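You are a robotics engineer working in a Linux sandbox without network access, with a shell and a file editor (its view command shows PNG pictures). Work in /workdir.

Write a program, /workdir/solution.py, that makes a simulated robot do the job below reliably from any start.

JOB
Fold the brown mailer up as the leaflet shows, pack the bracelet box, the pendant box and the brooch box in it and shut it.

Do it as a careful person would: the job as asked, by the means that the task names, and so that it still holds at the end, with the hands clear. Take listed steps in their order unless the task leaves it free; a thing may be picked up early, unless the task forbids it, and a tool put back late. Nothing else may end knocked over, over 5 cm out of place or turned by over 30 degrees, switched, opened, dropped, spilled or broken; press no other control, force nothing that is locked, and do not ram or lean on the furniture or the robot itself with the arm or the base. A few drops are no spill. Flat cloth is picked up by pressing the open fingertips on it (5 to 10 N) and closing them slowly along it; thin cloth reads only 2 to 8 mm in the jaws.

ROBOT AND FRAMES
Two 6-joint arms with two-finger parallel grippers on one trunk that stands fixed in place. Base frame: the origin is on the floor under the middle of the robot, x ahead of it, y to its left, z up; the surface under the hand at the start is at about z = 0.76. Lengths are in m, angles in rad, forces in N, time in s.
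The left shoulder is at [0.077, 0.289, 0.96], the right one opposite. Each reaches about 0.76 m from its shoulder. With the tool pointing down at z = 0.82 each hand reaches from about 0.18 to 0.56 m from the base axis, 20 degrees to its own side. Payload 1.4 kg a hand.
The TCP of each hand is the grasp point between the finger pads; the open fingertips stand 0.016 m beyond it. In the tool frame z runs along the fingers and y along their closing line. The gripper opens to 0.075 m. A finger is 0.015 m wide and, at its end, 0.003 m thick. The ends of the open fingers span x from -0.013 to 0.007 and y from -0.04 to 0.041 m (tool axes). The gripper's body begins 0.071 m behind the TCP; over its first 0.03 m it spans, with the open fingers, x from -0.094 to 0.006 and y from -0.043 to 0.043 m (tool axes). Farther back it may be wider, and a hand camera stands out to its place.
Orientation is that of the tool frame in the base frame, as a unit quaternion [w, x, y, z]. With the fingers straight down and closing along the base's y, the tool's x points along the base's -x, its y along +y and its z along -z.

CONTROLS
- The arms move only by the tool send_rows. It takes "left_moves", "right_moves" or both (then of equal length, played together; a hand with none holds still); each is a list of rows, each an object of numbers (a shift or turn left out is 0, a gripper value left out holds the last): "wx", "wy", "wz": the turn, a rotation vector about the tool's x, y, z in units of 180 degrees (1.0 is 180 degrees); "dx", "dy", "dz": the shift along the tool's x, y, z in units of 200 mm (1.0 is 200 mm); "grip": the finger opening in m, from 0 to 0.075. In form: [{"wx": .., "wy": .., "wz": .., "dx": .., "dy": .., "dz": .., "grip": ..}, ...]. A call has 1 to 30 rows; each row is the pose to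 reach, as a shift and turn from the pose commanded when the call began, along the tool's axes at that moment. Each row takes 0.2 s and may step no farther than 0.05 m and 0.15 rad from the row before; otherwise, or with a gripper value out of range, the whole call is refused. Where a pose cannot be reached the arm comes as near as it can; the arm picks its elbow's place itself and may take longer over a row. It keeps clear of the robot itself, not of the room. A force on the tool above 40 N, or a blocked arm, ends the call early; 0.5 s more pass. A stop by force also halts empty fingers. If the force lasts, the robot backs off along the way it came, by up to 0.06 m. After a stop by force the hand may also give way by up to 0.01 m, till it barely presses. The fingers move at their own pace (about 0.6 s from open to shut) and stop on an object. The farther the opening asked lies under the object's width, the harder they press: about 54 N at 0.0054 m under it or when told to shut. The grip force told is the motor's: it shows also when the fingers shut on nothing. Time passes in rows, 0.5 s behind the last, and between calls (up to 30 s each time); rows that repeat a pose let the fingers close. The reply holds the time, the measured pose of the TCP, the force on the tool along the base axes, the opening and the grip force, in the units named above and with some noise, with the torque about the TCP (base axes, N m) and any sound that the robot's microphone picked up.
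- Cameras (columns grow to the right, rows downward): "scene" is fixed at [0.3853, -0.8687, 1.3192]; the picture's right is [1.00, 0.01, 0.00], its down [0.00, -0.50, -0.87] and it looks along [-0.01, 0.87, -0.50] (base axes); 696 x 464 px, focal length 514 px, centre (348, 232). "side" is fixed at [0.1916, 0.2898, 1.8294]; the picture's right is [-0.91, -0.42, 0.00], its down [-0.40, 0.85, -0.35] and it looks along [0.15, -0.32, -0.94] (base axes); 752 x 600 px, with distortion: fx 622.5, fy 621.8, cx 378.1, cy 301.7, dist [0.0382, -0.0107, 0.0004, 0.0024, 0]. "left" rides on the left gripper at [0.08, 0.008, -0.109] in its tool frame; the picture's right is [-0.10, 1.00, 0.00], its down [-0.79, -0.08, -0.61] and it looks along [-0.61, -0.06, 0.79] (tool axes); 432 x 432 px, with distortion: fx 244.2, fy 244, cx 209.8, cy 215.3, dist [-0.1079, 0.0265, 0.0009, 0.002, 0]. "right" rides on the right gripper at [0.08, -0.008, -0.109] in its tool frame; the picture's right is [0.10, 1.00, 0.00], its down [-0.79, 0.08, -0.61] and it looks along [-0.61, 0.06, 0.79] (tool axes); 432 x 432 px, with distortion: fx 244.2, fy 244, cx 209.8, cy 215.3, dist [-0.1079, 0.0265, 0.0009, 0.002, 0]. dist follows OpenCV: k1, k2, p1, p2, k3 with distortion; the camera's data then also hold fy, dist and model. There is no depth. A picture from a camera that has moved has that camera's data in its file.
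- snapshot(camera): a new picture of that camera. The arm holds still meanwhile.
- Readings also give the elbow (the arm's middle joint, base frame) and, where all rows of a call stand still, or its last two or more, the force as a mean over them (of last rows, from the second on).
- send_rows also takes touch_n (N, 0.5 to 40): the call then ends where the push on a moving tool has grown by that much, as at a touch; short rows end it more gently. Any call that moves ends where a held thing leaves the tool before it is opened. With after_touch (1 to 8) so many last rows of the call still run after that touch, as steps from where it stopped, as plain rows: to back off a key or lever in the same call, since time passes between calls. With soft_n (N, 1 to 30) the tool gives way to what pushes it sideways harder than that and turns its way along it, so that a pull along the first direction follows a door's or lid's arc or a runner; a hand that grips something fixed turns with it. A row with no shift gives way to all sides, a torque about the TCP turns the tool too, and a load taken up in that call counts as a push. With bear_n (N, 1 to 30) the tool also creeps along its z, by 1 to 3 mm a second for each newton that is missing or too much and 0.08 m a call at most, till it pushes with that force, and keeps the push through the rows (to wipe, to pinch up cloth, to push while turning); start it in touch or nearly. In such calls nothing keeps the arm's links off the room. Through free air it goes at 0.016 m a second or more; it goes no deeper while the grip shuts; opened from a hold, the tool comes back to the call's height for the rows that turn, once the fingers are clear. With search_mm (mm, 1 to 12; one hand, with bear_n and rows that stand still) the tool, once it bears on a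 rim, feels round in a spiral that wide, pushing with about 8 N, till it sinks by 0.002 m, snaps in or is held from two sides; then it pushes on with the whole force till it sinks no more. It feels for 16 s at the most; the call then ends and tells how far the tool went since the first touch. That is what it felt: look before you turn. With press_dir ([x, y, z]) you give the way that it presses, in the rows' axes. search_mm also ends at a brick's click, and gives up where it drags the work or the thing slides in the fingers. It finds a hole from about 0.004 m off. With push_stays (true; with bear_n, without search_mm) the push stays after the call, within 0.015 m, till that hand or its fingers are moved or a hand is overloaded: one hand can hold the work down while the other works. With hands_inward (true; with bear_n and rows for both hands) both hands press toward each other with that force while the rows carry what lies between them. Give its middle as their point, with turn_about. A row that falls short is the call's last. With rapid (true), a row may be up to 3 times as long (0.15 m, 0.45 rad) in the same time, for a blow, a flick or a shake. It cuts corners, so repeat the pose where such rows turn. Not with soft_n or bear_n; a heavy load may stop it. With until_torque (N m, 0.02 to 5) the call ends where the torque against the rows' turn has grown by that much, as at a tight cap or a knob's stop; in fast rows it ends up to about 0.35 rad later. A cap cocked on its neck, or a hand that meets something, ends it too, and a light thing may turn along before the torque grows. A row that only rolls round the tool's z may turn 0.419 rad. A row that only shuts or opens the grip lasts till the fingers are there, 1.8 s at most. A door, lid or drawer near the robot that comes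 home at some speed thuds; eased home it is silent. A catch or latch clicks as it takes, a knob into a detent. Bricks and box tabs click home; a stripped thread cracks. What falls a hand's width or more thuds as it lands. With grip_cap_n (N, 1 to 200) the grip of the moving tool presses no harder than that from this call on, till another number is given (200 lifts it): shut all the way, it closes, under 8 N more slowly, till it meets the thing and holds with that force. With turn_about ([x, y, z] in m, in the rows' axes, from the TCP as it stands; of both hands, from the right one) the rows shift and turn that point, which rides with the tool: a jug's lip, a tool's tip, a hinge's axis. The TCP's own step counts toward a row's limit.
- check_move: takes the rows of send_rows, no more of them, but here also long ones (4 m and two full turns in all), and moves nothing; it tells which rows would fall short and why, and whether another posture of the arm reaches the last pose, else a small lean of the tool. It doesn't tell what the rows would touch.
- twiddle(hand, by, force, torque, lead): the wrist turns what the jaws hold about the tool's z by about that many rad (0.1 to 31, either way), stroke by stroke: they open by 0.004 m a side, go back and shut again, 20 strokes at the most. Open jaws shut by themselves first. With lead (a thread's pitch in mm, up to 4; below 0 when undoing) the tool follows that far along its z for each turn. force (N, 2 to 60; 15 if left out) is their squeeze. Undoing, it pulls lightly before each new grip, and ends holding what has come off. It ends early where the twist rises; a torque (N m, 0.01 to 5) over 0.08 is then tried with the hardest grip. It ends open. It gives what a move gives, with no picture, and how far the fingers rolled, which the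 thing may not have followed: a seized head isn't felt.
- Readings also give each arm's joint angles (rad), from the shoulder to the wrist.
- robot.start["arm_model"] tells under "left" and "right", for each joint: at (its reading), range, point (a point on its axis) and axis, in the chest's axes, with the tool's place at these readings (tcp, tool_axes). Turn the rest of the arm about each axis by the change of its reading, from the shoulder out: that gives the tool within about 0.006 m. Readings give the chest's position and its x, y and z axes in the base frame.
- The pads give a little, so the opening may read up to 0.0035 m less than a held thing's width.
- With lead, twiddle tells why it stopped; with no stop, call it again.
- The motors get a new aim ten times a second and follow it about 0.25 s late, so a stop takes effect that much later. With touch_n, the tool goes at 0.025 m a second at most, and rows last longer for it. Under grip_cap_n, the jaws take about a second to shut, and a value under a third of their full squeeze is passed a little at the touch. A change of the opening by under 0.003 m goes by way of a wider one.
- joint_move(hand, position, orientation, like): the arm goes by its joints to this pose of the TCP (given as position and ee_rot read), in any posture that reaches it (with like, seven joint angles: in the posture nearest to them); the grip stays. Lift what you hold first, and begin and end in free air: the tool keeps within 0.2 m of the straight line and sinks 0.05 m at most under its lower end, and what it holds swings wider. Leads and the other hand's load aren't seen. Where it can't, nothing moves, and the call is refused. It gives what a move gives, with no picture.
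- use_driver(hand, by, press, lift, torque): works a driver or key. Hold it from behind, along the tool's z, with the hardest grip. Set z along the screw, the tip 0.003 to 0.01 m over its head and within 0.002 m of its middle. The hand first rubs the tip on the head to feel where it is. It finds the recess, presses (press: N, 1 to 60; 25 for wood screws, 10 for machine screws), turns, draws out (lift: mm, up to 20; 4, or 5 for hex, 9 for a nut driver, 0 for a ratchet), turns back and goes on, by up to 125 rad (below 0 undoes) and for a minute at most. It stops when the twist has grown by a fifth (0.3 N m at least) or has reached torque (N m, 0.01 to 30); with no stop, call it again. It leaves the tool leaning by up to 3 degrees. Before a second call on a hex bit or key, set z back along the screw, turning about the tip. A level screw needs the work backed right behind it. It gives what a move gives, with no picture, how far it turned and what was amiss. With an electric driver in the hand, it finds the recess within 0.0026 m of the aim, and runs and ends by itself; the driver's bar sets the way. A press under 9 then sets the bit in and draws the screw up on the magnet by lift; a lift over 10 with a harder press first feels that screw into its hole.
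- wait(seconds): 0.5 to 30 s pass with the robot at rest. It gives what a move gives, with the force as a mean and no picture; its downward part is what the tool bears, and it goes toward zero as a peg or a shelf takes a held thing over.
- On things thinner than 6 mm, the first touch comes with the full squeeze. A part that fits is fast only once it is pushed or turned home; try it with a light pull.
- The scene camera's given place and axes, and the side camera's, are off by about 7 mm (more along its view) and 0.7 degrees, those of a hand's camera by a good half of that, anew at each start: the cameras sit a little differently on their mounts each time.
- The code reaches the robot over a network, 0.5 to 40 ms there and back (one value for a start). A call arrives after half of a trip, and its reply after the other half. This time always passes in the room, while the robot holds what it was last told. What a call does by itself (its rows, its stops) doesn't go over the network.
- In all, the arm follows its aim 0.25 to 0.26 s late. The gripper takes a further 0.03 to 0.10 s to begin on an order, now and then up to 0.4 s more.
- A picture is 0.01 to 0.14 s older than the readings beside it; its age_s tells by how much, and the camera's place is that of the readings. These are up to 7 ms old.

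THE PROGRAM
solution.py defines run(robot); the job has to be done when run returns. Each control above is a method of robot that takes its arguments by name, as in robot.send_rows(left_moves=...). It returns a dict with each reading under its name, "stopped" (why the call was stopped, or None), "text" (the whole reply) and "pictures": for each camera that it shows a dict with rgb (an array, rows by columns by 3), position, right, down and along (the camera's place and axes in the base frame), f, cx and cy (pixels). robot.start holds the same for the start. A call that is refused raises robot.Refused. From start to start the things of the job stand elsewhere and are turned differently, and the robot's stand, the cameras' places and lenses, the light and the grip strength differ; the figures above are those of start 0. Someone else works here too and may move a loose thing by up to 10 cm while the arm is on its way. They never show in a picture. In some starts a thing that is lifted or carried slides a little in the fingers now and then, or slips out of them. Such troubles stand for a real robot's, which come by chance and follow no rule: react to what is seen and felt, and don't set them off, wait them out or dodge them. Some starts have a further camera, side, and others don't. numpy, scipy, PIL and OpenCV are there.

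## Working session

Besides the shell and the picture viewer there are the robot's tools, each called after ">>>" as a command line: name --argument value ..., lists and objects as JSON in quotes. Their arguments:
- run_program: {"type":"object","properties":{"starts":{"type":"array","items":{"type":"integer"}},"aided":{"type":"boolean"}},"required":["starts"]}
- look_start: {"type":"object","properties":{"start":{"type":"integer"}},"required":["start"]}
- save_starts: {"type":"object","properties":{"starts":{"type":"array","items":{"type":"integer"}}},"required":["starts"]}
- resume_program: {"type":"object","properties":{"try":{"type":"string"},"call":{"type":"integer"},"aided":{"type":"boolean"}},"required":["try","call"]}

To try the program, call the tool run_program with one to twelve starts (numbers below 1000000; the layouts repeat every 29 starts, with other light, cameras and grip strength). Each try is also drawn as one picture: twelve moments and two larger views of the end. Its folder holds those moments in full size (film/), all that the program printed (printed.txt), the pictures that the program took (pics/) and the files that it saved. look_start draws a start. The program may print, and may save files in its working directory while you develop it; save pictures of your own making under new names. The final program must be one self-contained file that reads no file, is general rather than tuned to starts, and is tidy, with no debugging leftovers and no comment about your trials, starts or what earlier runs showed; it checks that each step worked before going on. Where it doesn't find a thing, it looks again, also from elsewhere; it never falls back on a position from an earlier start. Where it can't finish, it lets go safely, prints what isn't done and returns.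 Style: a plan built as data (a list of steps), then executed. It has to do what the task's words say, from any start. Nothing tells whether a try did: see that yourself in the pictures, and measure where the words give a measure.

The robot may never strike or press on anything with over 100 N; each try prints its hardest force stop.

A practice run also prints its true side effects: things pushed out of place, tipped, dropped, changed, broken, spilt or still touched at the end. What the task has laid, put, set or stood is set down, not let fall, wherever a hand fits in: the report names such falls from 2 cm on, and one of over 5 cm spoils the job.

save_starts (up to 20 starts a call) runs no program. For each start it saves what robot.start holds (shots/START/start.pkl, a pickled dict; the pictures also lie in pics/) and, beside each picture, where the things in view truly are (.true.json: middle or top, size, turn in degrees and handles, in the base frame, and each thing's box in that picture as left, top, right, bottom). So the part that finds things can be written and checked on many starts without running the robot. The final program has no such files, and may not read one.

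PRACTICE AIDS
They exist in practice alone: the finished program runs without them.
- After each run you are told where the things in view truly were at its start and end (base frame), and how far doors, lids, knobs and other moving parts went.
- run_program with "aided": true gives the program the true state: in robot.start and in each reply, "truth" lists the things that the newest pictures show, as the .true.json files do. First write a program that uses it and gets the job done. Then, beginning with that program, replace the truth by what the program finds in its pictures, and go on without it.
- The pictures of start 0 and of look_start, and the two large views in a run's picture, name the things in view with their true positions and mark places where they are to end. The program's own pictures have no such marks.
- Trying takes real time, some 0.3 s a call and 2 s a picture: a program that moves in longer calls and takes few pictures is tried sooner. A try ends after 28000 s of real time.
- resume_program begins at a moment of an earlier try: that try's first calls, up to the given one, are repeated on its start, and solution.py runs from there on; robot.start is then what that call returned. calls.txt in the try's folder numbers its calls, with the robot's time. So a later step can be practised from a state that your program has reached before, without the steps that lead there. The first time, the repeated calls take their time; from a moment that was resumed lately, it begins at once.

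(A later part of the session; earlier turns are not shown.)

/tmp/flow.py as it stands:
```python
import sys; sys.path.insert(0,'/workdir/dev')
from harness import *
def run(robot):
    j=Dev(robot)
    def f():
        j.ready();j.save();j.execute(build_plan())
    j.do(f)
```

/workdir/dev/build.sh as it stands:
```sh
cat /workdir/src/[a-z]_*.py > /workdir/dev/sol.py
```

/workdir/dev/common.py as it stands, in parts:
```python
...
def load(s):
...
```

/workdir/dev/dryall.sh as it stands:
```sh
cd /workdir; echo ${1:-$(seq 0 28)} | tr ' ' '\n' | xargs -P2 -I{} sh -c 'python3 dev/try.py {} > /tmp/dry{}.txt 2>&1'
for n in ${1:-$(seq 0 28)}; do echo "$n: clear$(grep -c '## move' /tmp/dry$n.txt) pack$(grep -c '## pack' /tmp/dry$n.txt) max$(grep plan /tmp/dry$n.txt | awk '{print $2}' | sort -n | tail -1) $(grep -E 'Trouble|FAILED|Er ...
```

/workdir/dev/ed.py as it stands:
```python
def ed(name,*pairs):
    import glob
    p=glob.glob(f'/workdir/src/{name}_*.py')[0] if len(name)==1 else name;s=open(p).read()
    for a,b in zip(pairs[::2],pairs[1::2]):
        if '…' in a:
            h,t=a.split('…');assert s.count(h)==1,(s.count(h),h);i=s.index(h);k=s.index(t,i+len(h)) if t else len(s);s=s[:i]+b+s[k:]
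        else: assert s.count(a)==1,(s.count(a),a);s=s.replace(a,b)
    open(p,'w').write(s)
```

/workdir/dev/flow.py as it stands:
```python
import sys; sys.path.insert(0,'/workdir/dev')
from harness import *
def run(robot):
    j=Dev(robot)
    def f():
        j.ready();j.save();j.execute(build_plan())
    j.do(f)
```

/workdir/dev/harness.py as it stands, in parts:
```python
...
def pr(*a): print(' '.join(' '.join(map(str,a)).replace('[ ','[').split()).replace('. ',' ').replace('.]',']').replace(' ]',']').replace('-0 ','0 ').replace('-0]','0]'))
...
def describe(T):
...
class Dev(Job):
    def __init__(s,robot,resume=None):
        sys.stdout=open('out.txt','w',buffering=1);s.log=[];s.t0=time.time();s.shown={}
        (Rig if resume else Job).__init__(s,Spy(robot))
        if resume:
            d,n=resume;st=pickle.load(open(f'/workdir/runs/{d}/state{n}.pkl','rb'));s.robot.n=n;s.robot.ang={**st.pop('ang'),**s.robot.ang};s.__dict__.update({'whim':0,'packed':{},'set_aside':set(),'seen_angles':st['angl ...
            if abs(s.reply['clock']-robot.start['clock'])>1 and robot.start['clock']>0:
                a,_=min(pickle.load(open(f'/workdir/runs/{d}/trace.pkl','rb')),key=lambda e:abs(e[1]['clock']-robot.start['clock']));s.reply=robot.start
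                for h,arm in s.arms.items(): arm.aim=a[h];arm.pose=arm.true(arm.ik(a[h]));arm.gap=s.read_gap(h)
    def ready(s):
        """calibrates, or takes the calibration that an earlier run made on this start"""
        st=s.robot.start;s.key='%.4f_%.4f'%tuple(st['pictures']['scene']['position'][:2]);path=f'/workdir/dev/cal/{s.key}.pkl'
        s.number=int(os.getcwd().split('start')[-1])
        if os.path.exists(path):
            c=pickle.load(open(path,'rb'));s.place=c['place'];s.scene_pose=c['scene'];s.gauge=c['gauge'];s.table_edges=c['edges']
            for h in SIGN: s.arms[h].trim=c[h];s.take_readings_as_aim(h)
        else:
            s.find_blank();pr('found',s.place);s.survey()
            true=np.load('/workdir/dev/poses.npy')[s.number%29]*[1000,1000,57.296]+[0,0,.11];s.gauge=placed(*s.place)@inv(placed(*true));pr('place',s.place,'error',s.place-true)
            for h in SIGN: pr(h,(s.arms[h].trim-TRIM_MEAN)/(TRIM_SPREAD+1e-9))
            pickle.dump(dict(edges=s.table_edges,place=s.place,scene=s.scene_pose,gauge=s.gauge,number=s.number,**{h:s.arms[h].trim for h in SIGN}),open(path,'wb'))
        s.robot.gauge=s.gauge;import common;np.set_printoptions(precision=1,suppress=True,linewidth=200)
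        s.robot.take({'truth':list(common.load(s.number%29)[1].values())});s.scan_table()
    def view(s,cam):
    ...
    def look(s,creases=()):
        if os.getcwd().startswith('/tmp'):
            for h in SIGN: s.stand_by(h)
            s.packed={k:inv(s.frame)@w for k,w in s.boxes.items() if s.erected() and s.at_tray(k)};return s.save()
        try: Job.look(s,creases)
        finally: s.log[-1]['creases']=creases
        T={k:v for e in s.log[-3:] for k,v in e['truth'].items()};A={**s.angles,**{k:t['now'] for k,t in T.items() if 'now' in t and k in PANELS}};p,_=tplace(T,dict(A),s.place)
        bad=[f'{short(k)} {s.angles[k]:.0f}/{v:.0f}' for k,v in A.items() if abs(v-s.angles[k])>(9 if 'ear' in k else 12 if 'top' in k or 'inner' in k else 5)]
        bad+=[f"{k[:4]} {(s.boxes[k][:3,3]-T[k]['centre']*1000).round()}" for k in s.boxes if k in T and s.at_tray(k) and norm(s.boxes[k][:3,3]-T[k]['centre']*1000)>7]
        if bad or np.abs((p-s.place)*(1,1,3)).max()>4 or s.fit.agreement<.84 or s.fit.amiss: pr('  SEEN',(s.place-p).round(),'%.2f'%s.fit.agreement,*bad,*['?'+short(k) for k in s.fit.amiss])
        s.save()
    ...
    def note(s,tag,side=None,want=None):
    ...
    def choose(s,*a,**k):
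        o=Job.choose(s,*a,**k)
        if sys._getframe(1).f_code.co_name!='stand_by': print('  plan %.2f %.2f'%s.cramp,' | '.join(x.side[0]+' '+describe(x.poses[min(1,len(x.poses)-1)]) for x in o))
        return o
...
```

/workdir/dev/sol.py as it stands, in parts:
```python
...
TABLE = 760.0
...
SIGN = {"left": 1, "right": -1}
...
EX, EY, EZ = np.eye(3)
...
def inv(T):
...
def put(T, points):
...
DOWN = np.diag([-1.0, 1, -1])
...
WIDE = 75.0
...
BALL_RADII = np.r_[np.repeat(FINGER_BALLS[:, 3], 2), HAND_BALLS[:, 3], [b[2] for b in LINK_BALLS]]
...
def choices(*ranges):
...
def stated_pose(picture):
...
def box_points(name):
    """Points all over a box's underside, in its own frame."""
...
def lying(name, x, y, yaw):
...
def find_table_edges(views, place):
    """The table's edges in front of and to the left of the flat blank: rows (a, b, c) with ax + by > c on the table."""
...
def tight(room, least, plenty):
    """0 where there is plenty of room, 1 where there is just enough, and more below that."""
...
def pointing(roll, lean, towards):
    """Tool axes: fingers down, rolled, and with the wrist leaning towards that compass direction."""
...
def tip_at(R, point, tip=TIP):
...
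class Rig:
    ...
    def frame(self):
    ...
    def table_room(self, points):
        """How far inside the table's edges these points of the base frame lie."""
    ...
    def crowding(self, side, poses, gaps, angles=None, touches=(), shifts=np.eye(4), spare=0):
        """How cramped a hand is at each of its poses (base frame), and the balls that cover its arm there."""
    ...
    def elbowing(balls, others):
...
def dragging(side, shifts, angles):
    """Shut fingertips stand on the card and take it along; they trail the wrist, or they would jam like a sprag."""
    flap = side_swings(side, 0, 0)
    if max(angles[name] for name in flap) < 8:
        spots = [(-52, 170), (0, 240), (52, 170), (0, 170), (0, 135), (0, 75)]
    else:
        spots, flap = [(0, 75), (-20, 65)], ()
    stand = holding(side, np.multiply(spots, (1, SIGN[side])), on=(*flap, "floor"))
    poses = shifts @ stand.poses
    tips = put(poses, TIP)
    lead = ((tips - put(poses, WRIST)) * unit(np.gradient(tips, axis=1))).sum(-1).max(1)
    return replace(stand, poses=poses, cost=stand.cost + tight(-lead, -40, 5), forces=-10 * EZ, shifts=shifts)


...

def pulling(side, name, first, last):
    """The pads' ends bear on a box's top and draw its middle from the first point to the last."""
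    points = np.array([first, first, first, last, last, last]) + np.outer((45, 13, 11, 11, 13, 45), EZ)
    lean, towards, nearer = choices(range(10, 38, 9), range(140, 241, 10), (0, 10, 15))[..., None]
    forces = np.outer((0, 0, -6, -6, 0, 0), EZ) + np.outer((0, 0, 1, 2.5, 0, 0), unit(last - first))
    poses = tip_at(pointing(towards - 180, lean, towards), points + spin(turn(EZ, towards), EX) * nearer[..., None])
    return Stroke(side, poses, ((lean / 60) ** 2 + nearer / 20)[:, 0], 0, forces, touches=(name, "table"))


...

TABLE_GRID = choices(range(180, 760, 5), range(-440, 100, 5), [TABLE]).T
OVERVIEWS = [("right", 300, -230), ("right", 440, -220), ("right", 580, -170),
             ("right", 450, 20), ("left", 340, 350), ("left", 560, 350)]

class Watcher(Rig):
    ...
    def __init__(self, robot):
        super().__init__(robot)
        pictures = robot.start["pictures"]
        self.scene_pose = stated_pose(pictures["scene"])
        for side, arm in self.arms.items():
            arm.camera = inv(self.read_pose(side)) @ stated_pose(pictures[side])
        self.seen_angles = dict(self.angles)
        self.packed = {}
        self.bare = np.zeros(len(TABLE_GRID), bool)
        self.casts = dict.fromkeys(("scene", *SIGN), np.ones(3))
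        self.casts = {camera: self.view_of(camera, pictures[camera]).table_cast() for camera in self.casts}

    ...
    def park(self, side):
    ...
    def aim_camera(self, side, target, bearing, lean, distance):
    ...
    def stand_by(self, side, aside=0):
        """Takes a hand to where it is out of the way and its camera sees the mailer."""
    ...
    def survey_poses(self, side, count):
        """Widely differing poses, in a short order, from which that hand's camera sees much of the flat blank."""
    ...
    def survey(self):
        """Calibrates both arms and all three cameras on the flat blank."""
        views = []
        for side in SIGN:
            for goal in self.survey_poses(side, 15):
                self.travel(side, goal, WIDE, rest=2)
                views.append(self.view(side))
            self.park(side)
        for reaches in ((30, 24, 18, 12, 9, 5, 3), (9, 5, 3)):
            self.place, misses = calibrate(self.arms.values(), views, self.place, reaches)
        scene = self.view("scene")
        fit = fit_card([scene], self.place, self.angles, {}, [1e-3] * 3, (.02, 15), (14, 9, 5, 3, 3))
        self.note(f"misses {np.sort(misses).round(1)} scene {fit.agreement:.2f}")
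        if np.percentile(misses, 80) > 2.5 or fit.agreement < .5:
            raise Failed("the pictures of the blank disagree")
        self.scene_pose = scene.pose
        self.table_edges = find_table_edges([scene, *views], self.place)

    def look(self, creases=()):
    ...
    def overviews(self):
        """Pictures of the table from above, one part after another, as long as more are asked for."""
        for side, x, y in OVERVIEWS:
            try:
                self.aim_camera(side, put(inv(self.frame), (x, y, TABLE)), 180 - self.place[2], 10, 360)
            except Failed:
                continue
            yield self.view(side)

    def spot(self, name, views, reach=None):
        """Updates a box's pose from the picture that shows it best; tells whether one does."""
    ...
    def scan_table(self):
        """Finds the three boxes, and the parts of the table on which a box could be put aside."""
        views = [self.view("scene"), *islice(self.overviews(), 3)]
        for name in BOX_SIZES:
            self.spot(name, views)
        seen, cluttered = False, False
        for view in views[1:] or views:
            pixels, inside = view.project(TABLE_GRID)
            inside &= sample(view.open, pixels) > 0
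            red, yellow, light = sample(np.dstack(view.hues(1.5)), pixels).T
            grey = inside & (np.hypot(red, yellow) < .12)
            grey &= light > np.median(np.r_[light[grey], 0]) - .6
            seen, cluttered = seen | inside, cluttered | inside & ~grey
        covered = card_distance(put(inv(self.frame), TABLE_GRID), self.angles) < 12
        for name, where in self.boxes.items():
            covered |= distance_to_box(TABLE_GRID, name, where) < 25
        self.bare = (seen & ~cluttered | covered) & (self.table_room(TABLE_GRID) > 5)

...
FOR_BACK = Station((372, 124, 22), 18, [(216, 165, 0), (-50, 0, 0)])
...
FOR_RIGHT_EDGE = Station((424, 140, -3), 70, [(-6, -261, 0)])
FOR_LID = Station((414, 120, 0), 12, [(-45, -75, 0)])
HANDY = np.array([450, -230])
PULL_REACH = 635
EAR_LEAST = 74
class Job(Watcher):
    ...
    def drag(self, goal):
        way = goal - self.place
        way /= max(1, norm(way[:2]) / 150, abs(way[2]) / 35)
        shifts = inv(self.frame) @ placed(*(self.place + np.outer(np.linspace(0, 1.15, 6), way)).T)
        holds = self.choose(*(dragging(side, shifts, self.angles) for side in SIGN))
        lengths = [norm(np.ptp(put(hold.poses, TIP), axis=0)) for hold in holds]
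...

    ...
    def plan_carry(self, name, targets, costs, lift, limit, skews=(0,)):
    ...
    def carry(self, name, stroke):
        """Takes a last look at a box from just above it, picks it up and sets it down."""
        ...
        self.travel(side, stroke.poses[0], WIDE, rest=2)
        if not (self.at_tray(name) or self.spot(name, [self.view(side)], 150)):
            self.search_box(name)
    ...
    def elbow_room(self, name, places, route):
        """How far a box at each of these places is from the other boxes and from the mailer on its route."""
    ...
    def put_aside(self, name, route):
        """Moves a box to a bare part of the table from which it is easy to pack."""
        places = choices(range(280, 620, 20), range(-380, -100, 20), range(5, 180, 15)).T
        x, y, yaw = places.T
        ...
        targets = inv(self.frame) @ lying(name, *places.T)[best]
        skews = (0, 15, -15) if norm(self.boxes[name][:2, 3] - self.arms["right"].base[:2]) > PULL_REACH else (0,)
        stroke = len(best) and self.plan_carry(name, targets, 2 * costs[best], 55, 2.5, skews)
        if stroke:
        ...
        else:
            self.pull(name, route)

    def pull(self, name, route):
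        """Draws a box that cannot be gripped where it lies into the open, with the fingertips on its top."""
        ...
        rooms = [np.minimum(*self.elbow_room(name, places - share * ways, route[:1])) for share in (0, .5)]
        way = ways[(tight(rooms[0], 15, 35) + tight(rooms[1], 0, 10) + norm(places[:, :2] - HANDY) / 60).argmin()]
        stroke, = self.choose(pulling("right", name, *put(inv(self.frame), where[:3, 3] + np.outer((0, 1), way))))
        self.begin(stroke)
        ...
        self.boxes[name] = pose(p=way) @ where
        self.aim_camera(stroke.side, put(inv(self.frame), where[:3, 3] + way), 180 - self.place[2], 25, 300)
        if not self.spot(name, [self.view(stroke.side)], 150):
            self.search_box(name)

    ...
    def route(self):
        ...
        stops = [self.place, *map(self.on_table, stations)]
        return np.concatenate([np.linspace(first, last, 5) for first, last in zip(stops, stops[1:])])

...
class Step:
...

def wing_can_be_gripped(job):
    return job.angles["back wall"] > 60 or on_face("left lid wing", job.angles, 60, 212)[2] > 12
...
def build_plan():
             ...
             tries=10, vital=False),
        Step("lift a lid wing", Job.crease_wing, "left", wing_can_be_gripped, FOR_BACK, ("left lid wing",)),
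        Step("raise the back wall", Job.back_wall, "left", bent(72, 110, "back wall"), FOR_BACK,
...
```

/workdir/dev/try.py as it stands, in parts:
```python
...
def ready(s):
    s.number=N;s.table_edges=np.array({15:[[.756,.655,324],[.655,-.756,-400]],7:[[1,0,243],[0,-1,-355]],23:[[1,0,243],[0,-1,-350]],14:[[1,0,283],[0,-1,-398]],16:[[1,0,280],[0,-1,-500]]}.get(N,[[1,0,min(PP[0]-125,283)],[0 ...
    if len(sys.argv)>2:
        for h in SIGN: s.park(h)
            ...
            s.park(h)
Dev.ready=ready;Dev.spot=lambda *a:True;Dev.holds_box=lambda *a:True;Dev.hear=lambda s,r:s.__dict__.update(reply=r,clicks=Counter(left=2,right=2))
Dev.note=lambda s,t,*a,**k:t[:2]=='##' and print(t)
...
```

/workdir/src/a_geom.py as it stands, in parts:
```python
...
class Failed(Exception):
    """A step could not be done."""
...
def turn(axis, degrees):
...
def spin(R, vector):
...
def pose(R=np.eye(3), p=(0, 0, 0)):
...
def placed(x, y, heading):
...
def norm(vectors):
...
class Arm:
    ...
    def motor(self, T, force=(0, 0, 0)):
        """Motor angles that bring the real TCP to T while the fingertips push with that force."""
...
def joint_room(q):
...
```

```bash
cd /workdir/dev; cp -r ../src ../keep/src_086; cat > e_tmp.py <<'E'
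from ed import ed
ed('e',"    return replace(stand, poses=poses, cost=stand.cost + tight(-lead, -40, 5), forces=-10 * EZ, shifts=shifts)",
"""    off_pads = tight(-np.abs(poses[:, 0, 2, :2]) / (.6, .35), -1, -.75).sum(1)
    return replace(stand, poses=poses, cost=stand.cost + tight(-lead, -40, 5) + off_pads, forces=-10 * EZ, shifts=shifts)""")
ed('f',"range(180, 760, 5), range(-440, 100, 5)","range(180, 820, 5), range(-440, 160, 5)",
"        self.packed = {}\n        self.bare","        self.packed = {}\n        self.surveyed_at = None\n        self.bare",
"        roll, lean, towards, x, y, distance = self.random…        picked = [0]",
"""        for more in (0, 90):
            roll, lean, towards, x, y, distance = self.random.uniform(
                (-180, 0, -180, -30 - more, -90 - more, 210), (180, 65, 180, 150, 90 + more, 330 + more), (1500, 6)).T
            poses = self.frame @ tip_at(pointing(roll, lean, towards), np.c_[x, y, 0 * x],
                                        put(arm.camera, np.outer(distance, (0, -.3, .95))))
            q = arm.motor(poses)
            cramp, balls = self.crowding(side, poses, WIDE)
            good = ((joint_room(q) > .12) & (cramp == 0) & ((balls[..., 2] - BALL_RADII).min(-1) > TABLE + 80)
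                    & (self.elbowing(balls, other.balls(other.pose, other.gap)) == 0))
            if good.sum() >= count:
                break
        else:
            raise Failed(f"the {side} camera cannot be brought over the blank")
        self.note(f"## survey poses {good.sum()} {more}")
        poses, q = poses[good], q[good]
""",
"        views = []\n        for side in SIGN:\n","        views, before = [], self.place\n        for side in SIGN:\n",
"        self.table_edges = find_table_edges([scene, *views], self.place)\n",
"""        if self.surveyed_at is None:
            self.table_edges = find_table_edges([scene, *views], self.place)
        else:
            self.table_edges[:, 2] += self.table_edges[:, :2] @ (self.place - before)[:2]
        self.surveyed_at = self.place
""")
ed('g',"12, [(-45, -75, 0)])","12, [(-30, -45, 0)])",
"    def drag(self, goal):…        way /=",
'''    def hands_in_reach(self, place):
        """The hands that could press their pads on a blank lying there."""
        return [side for side, arm in self.arms.items()
                if norm((put(placed(*place), 75 * SIGN[side] * EY) - arm.base)[:2]) < PAD_REACH - 30]

    def survey_again(self, _):
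        self.park("right")
        self.survey()

    def drag(self, goal):
        """Two hands can turn the blank as they draw it along, one cannot."""
        sides = self.hands_in_reach(self.place) or SIGN
        way = (goal - self.place) * (1, 1, len(sides) == 2)
''',
"dragging(side, shifts, self.angles) for side in SIGN","dragging(side, shifts, self.angles) for side in sides",
"PULL_REACH = 635","PAD_REACH = 635  # farther out a hand leans so much that its pads do not touch what it presses on",
"range(280, 620, 20), range(-380, -100, 20)","range(280, 720, 20), range(-380, 40, 20)",
"""        skews = (0, 15, -15) if norm(self.boxes[name][:2, 3] - self.arms["right"].base[:2]) > PULL_REACH else (0,)
""","""        stretch, nearer = min((norm(self.boxes[name][:2, 3] - arm.base[:2]), side) for side, arm in self.arms.items())
        skews = (0, 15, -15) if stretch > PAD_REACH else (0,)
""","self.pull(name, route)","self.pull(nearer, name, route)","def pull(self, name, route)","def pull(self, side, name, route)",
'pulling("right", name','pulling(side, name','self.aim_camera(stroke.side, put','self.aim_camera(side, put','[self.view(stroke.side)]','[self.view(side)]',
"        return np.concatenate([np.linspace(first, last, 5)","""        if len(self.hands_in_reach(self.place)) == 1:
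            stops.insert(1, np.r_[stops[1][:2], self.place[2]])
        return np.concatenate([np.linspace(first, last, 5)""")
ed('h',"def wing_can_be_gripped(job):",'''def surveyed_from_near(job):
    return job.surveyed_at is not None and len(job.hands_in_reach(job.surveyed_at)) == 2


def wing_can_be_gripped(job):''',
'        Step("lift a lid wing"','        Step("bring the blank within reach of both hands", Job.survey_again, "", surveyed_from_near, FOR_BACK),\n        Step("lift a lid wing"')
ed('/workdir/dev/try.py',"    if len(sys.argv)>2:","""    s.surveyed_at=s.place
    if N==15: s.bare=(s.table_room(TABLE_GRID)>5)&(KDTree(np.concatenate([np.linspace(a,b,30) for a,b in [((755,161),(697,89)),((697,89),(668,27)),((668,27),(690,-30)),((690,-30),(803,-106))]])).query(TABLE_GRID[:,:2])[0]>8)&(norm(TABLE_GRID[:,:2]-(810,20))>125)
    if len(sys.argv)>2:""","Dev.ready=ready;","Dev.survey=lambda s:setattr(s,'surveyed_at',s.place);Dev.ready=ready;")
ed('/workdir/dev/harness.py',"s.table_edges=c['edges']","s.table_edges=c['edges'];s.surveyed_at=s.place","{'whim':0,","{'surveyed_at':st['place'],'whim':0,")
E
python3 e_tmp.py; cd ..; sh dev/build.sh; cp dev/flow.py solution.py; python3 dev/try.py 15 s | cut -c1-170 | sed -E 's/ [a-z]{1,3}=-?[0-9]+//g' > /tmp/d15.txt; sed -n '1,/## raise the back/p' /tmp/d15.txt;  sed -n '/## pack the brac/,$p' /tmp/d15.txt | grep -v ' l38 '; python3 - <<'E'
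import numpy as np
P=np.load('/workdir/dev/poses.npy');print(np.sort(np.hypot(P[:,0]*1000+75*np.sin(P[:,2])-60,P[:,1]*1000-75*np.cos(P[:,2])+300))[-5:])
E
```

```text
## survey poses 318 0
## survey poses 16 90
== 34 t86 [347 391 74]
## move the boxes out of the way
  plan 0.00 3.42 r r48 l45 t-132 @[-271 -155    4]
  plan 0.00 0.00 l r0 l38 t105 @[-42 163 239]
  plan 0.00 2.52 r r45 l58 t-150 @[-157 -138  161]
== 47 t114 [347 391 74]
## move the boxes out of the way
  plan 0.21 1.34 l r-40 l37 t140 @[-165 -333   22]
  plan 0.00 0.00 l r0 l25 t106 @[-287 -250  153]
Trouble while trying to move the boxes out of the way: there is no free way for the left hand.
  plan 0.00 0.08 l r15 l38 t105 @[-43 156 244]
FAILED 50 there is no free way for the left hand ['execute', 'attempt', 'look']
end clock 125 real 17 cpu 17
 robot time 125
[524.25641356 534.8452873  563.34621312 575.73798282 760.0146424 ]
```

```bash
cd /workdir/dev; cat > e_tmp.py <<'E'
from ed import ed
ed('f',"for more in (0, 90):","for more, samples in ((0, 1500), (90, 6000)):","(1500, 6)","(samples, 6)")
ed('g',"        stretch, nearer = min…        stroke = len(best)","""        skews = (0, 15, -15) if norm(self.boxes[name][:2, 3] - self.arms["right"].base[:2]) > PAD_REACH else (0,)
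""","self.pull(nearer, name, route)",'self.pull("right", name, route)')
ed('/workdir/dev/harness.py',"            for h in SIGN: s.stand_by(h)\n","            for h in SIGN:\n                with suppress(Failed): s.stand_by(h)\n",
"describe(x.poses[min(1,len(x.poses)-1)]) for x in o))","describe(x.poses[min(1,len(x.poses)-1)]) for x in o),*(['->',describe(s.frame@o[0].poses[-1])] if sys._getframe(1).f_code.co_name=='plan_carry' else []))")
E
python3 e_tmp.py; cd ..; sh dev/build.sh; cp dev/flow.py solution.py; python3 dev/try.py 15 s | cut -c1-170 | sed -E 's/ [a-z]{1,3}=-?[0-9]+//g' > /tmp/d15.txt; sed -n '1,/## raise the back/p' /tmp/d15.txt | grep -v ' l38 ';  sed -n '/## pack the brac/,$p' /tmp/d15.txt | grep -v ' l38 '
```

```text
## survey poses 318 0
## survey poses 66 90
== 34 t92 [347 391 74]
## move the boxes out of the way
  plan 0.00 3.42 r r48 l45 t-132 @[-271 -155    4] -> r5 l45 t-175 @[ 680 -140  764]
  plan 0.00 2.52 r r45 l58 t-150 @[-157 -138  161]
== 47 t120 [347 391 74]
## move the boxes out of the way
  plan 0.00 6.38 l r-141 l45 t39 @[-141 -337    4] -> r-55 l45 t125 @[ 432 -249  764]
  plan 0.00 2.52 r r45 l58 t-150 @[-157 -138  161]
== 61 t156 [347 391 74]
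## move the boxes out of the way
Trouble while trying to move the boxes out of the way: there is no room for the hands.
  plan 0.00 2.63 r r45 l58 t-150 @[-157 -138  161]
== 63 t158 [347 391 74]
## move the boxes out of the way
Trouble while trying to move the boxes out of the way: there is no room for the hands.
  plan 0.00 2.52 r r45 l58 t-150 @[-157 -138  161]
== 65 t161 [347 391 74]
## move the boxes out of the way
Trouble while trying to move the boxes out of the way: there is no room for the hands.
  plan 0.00 2.82 r r45 l58 t-150 @[-157 -138  161]
== 67 t164 [347 391 74]
## move the boxes out of the way
Trouble while trying to move the boxes out of the way: there is no room for the hands.
  plan 0.14 2.52 r r30 l58 t-150 @[-162 -132  160]
== 69 t167 [347 391 74]
## move the boxes out of the way
Trouble while trying to move the boxes out of the way: there is no room for the hands.
  plan 0.00 2.63 r r45 l58 t-150 @[-157 -138  161]
== 71 t170 [347 391 74]
## move the boxes out of the way
Trouble while trying to move the boxes out of the way: there is no room for the hands.
  plan 0.00 2.71 r r60 l58 t-150 @[-152 -143  165]
== 73 t173 [347 391 74]
## move the boxes out of the way
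Trouble while trying to move the boxes out of the way: there is no room for the hands.
  plan 0.14 2.78 r r30 l58 t-150 @[-162 -132  160]
== 75 t177 [347 391 74]
## move the boxes out of the way
Trouble while trying to move the boxes out of the way: there is no room for the hands.
  plan 0.14 2.60 r r30 l58 t-150 @[-162 -132  160]
== 77 t180 [347 391 74]
  plan 0.00 0.55 l r-135 l15 t-60 @[-31 120   3]
  plan 0.00 0.46 l r-15 l28 t105 @[-31 137 260]
  plan 0.00 2.22 r r60 l48 t-150 @[-133 -132  200]
== 86 t201 [374 243 74]
  plan 0.84 1.39 l r-135 l0 t-180 @[-21  64   3]
  plan 0.00 0.53 l r0 l28 t105 @[-34 130 264]
  plan 0.00 1.81 r r-15 l48 t-150 @[-152 -100  201]
== 95 t222 [392 142 74]
  plan 0.02 1.63 l r-8 l15 t92 @[11 74  3] | r r-8 l28 t172 @[-11 -74   4]
  plan 0.00 0.43 l r0 l28 t105 @[-34 130 264]
== 108 t244 [392 142 39]
  plan 0.00 0.81 l r41 l15 t-124 @[ 16 239   3] | r r86 l15 t-144 @[ -5 -75   3]
== 121 t269 [392 142 22]
## bring the blank within reach of both hands
== 124 t277 [392 142 22]
## lift a lid wing
  plan 0.07 0.55 r r-90 l40 t-160 @[170   0   4] | l r1 l12 t149 @[216 140   3]
== 141 t315 [392 142 22]
## raise the back wall
## pack the bracelet box
  plan 0.75 2.08 r r5 l45 t-175 @[ 264 -262    4] -> r96 l47 t-105 @[453 124 772]
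== 350 t765 [416 122 0]
## pack the pendant box
  plan 1.60 3.37 r r-70 l52 t110 @[  11 -355    8] -> r84 l53 t-81 @[394 125 776]
== 363 t793 [416 122 0]
## pack the brooch box
  plan 0.40 3.87 l r27 l52 t-153 @[179 364   8] -> r-10 l52 t170 @[583 -97 768]
== 377 t827 [416 122 0]
## pack the brooch box
  plan 1.45 1.96 r r-10 l32 t170 @[ 184 -222    4] -> r87 l33 t-76 @[393  82 771]
== 390 t853 [416 122 0]
## fold the tuck flap
  plan 0.89 1.44 l r0 l30 t-180 @[-16 105  44] | r r70 l95 t-92 @[124 -64 236]
== 408 t896 [416 122 0]
## fold the right lid wing
  plan 0.01 0.02 l r-134 l80 t118 @[ 41  55 212] | r r90 l85 t-90 @[  90 -137  134]
== 423 t934 [416 122 0]
## fold the left lid wing
  plan 0.49 1.49 r r-46 l80 t-118 @[ 39 -54 213] | l r90 l40 t90 @[ 90 138 133]
== 438 t970 [416 122 0]
## shut the lid
  plan 0.00 0.00 l r-135 l0 t-180 @[50 25 91]
  plan 0.17 0.81 r r4 l91 t-82 @[ 38 -75 212]
== 452 t1015 [416 122 0]
end clock 1015 real 130 cpu 130
 robot time 1015
```

```bash
cd /workdir/dev; cat > e_tmp.py <<'E'
from ed import ed
ed('f',"range(180, 820, 5), range(-440, 160, 5)","range(120, 820, 5), range(-440, 720, 5)",
'''("right", 450, 20), ("left", 340, 350), ("left", 560, 350)]''','''("left", 300, 480), ("right", 450, 20), ("left", 340, 350), ("left", 560, 350)]''',
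"islice(self.overviews(), 3)]","islice(self.overviews(), 4)]","self.spot(name, views)\n","self.spot(name, views[:4])\n")
ed('g',"HANDY = np.array([450, -230])",'HANDY = {"right": np.array([450, -230]), "left": np.array([380, 430])}',
"    def put_aside(self, name, route):…    def pull(",
'''    def free_places(self, side, name, route):
        """Poses for a box on a bare part of the table from which that hand could easily pack it, and their costs."""
        places = choices(range(-230, 251, 20), range(-210, 231, 20), range(5, 180, 15)).T + (*HANDY[side], 0)
        places = places[self.table_room(places) > 30]
        card, others = self.elbow_room(name, places, route)
        poses, yaw = lying(name, *places.T), places[:, 2]
        rim = put(poses[:, None], box_points(name))[..., :2]
        clutter = np.minimum(KDTree(TABLE_GRID[~self.bare, :2]).query(rim)[0], rim[..., 1] - TABLE_GRID[0, 1]).min(1)
        costs = (tight(card, 25, 45) + tight(others, 22, 40) + tight(clutter, 12, 25)
                 + (norm(places[:, :2] - HANDY[side]) / 250) ** 2 + .6 * np.sin(np.radians(yaw + 50 * SIGN[side])) ** 2)
        ranked = np.argsort(costs)[:np.sum(costs < 4)]
        best = [index for each in np.unique(yaw) for index in ranked[yaw[ranked] == each][:2]]
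        return inv(self.frame) @ poses[best], 2 * costs[best]

    def put_aside(self, name, route):
        middle = self.boxes[name][:2, 3]
        skews = (0, 15, -15) if norm(middle - self.arms["right"].base[:2]) > PAD_REACH else (0,)
        for side in sorted(HANDY, key=lambda side: norm(middle - HANDY[side])):
            targets, costs = self.free_places(side, name, route)
            if len(targets) and (stroke := self.plan_carry(name, targets, costs, 55, 2.5, skews)):
                return self.carry(name, stroke)
        return self.pull("right", name, route)

''',"norm(places[:, :2] - HANDY) / 60","norm(places[:, :2] - HANDY[side]) / 60")
ed('/workdir/dev/try.py',"&(TABLE_GRID[:,0]<690)","&(TABLE_GRID[:,0]<690)&(s.table_room(TABLE_GRID)>5)")
E
python3 e_tmp.py; cd ..; sh dev/build.sh; cp dev/flow.py solution.py; (sh dev/dryall.sh "2" &  python3 dev/try.py 15 s | cut -c1-170 | sed -E 's/ [a-z]{1,3}=-?[0-9]+//g' > /tmp/d15.txt; wait); grep -E -e '->|Trouble|FAIL|Error|## (move|pack)|cpu' /tmp/d15.txt /tmp/dry2.txt -h
```

```text
2: clear1 pack5 max2.88   robot time 763
## move the boxes out of the way
  plan 0.00 3.49 r r48 l45 t-132 @[-271 -155    4] -> r5 l45 t-175 @[ 680 -140  764]
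## move the boxes out of the way
  plan 0.06 4.87 l r-141 l45 t39 @[-154 -343    4] -> r35 l45 t-145 @[170 600 764]
## move the boxes out of the way
  plan 0.00 4.80 l r-47 l45 t133 @[ 172 -223    4] -> r5 l45 t-175 @[630 600 764]
## pack the bracelet box
  plan 0.75 2.08 r r5 l45 t-175 @[ 264 -262    4] -> r96 l47 t-105 @[453 124 772]
## pack the pendant box
  plan 1.71 1.91 l r20 l10 t-160 @[-246  478    4] -> r-89 l13 t48 @[393 155 771]
## pack the brooch box
  plan 0.00 0.78 l r5 l45 t-175 @[214 478   4] -> r-55 l45 t125 @[390 440 764]
## pack the brooch box
  plan 1.67 1.91 l r125 l17 t-55 @[-26 318   4] -> r-89 l19 t63 @[393  82 771]
end clock 1027 real 73 cpu 72
## move the boxes out of the way
  plan 0.00 0.13 r r10 l10 t-170 @[-178 -229    4] -> r35 l10 t-145 @[ 460 -240  764]
## pack the bracelet box
  plan 0.73 1.21 r r35 l24 t-145 @[  46 -360    4] -> r93 l27 t-115 @[451 122 771]
## pack the pendant box
## pack the pendant box
  plan 2.88 3.41 r r-51 l32 t129 @[ 131 -312    4] -> r88 l32 t-81 @[391 139 770]
## pack the brooch box
  plan 0.00 1.28 r r-1 l52 t179 @[ 283 -194    8] -> r50 l52 t-130 @[ 429 -253  768]
## pack the brooch box
  plan 1.49 1.81 r r-40 l24 t140 @[  26 -360    4] -> r88 l26 t-71 @[391  80 771]
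end clock 763 real 52 cpu 51
```

```bash
cd /workdir/dev; cat > e_tmp.py <<'E'
from ed import ed
ed('g',"tight(clutter, 12, 25)","tight(clutter, 16, 25)")
E
python3 e_tmp.py; sh build.sh; cat > q.py <<'E'
from why import *
D=common.load(15)[0];p=D['pictures']['side'];T=stated_pose(p)
def at(u,v,z): d=spin(T,np.array([(u-p['cx'])/p['f'],(v-p['cy'])/p['f'],1]));return T[:3,3]+d*(z-T[2,3])/d[2]
a,b,c=at(377,135,760),at(537,225,760),at(620,103,1026);pr(a,b,c)
L=np.array([a+(b-a)*s+(c-b)*t for s in np.linspace(0,1,40) for t in np.linspace(0,1,40)]);K=KDTree(L)
class R: start=D
j=Job(R());j.place=np.array([347,391,74.]);j.note=lambda *a:0;j.arms['right'].pose=pose(turn(EZ,-45)@DOWN,(235,-480,1010))
P=j.frame@np.array(list(j.survey_poses('left',200)));B=j.arms['left'].balls(P,WIDE);d=(K.query(B)[0]-BALL_RADII).min(1);pr(np.sort(d)[:20].round())
E
python3 q.py
```

```text
[480.9 706.9 760] [794.1 447.9 760] [894.3 546.9 1026]
[130 158 169 173 175 177 178 179 183 184 187 188 189 192 196 200 208 210 211 211]
```

```bash
cd /workdir; sed -i '/## survey poses/d' src/f_look.py; sh dev/build.sh; cp dev/flow.py solution.py; sh dev/dryall.sh "4 20"; grep -h -e '->' /tmp/dry4.txt /tmp/dry20.txt
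```

```text
4: clear2 pack3 max1.58   robot time 744
20: clear3 pack3 max1.58   robot time 790
  plan 0.00 0.22 r r-10 l0 t-180 @[  24 -320    3] -> r50 l0 t-180 @[ 520 -240  764]
  plan 0.00 1.16 r r-2 l10 t178 @[ 197 -305    4] -> r-100 l10 t80 @[ 400 -260  764]
  plan 0.73 1.21 r r50 l24 t-130 @[ 106 -360    4] -> r93 l27 t-115 @[451 122 771]
  plan 1.58 3.34 r r80 l52 t-100 @[ -19 -410    8] -> r84 l53 t-81 @[392 123 776]
  plan 1.49 1.81 r r89 l24 t-91 @[ -97 -347    4] -> r88 l26 t-71 @[391  80 771]
  plan 0.00 0.01 r r24 l10 t-156 @[ 224 -334    3] -> r50 l10 t-130 @[ 460 -240  764]
  plan 0.00 0.39 r r81 l10 t-99 @[  64 -309    4] -> r50 l10 t-130 @[ 340 -240  764]
  plan 0.00 0.42 r r110 l10 t-70 @[ 139 -232    4] -> r50 l10 t-130 @[ 560 -260  764]
  plan 0.73 1.21 r r50 l24 t-130 @[  46 -360    4] -> r93 l27 t-115 @[451 122 771]
  plan 1.58 3.34 r r50 l52 t-130 @[ 127 -403    8] -> r84 l53 t-81 @[392 123 776]
  plan 1.49 1.81 r r-40 l24 t140 @[ -74 -360    4] -> r88 l26 t-71 @[391  80 771]
```

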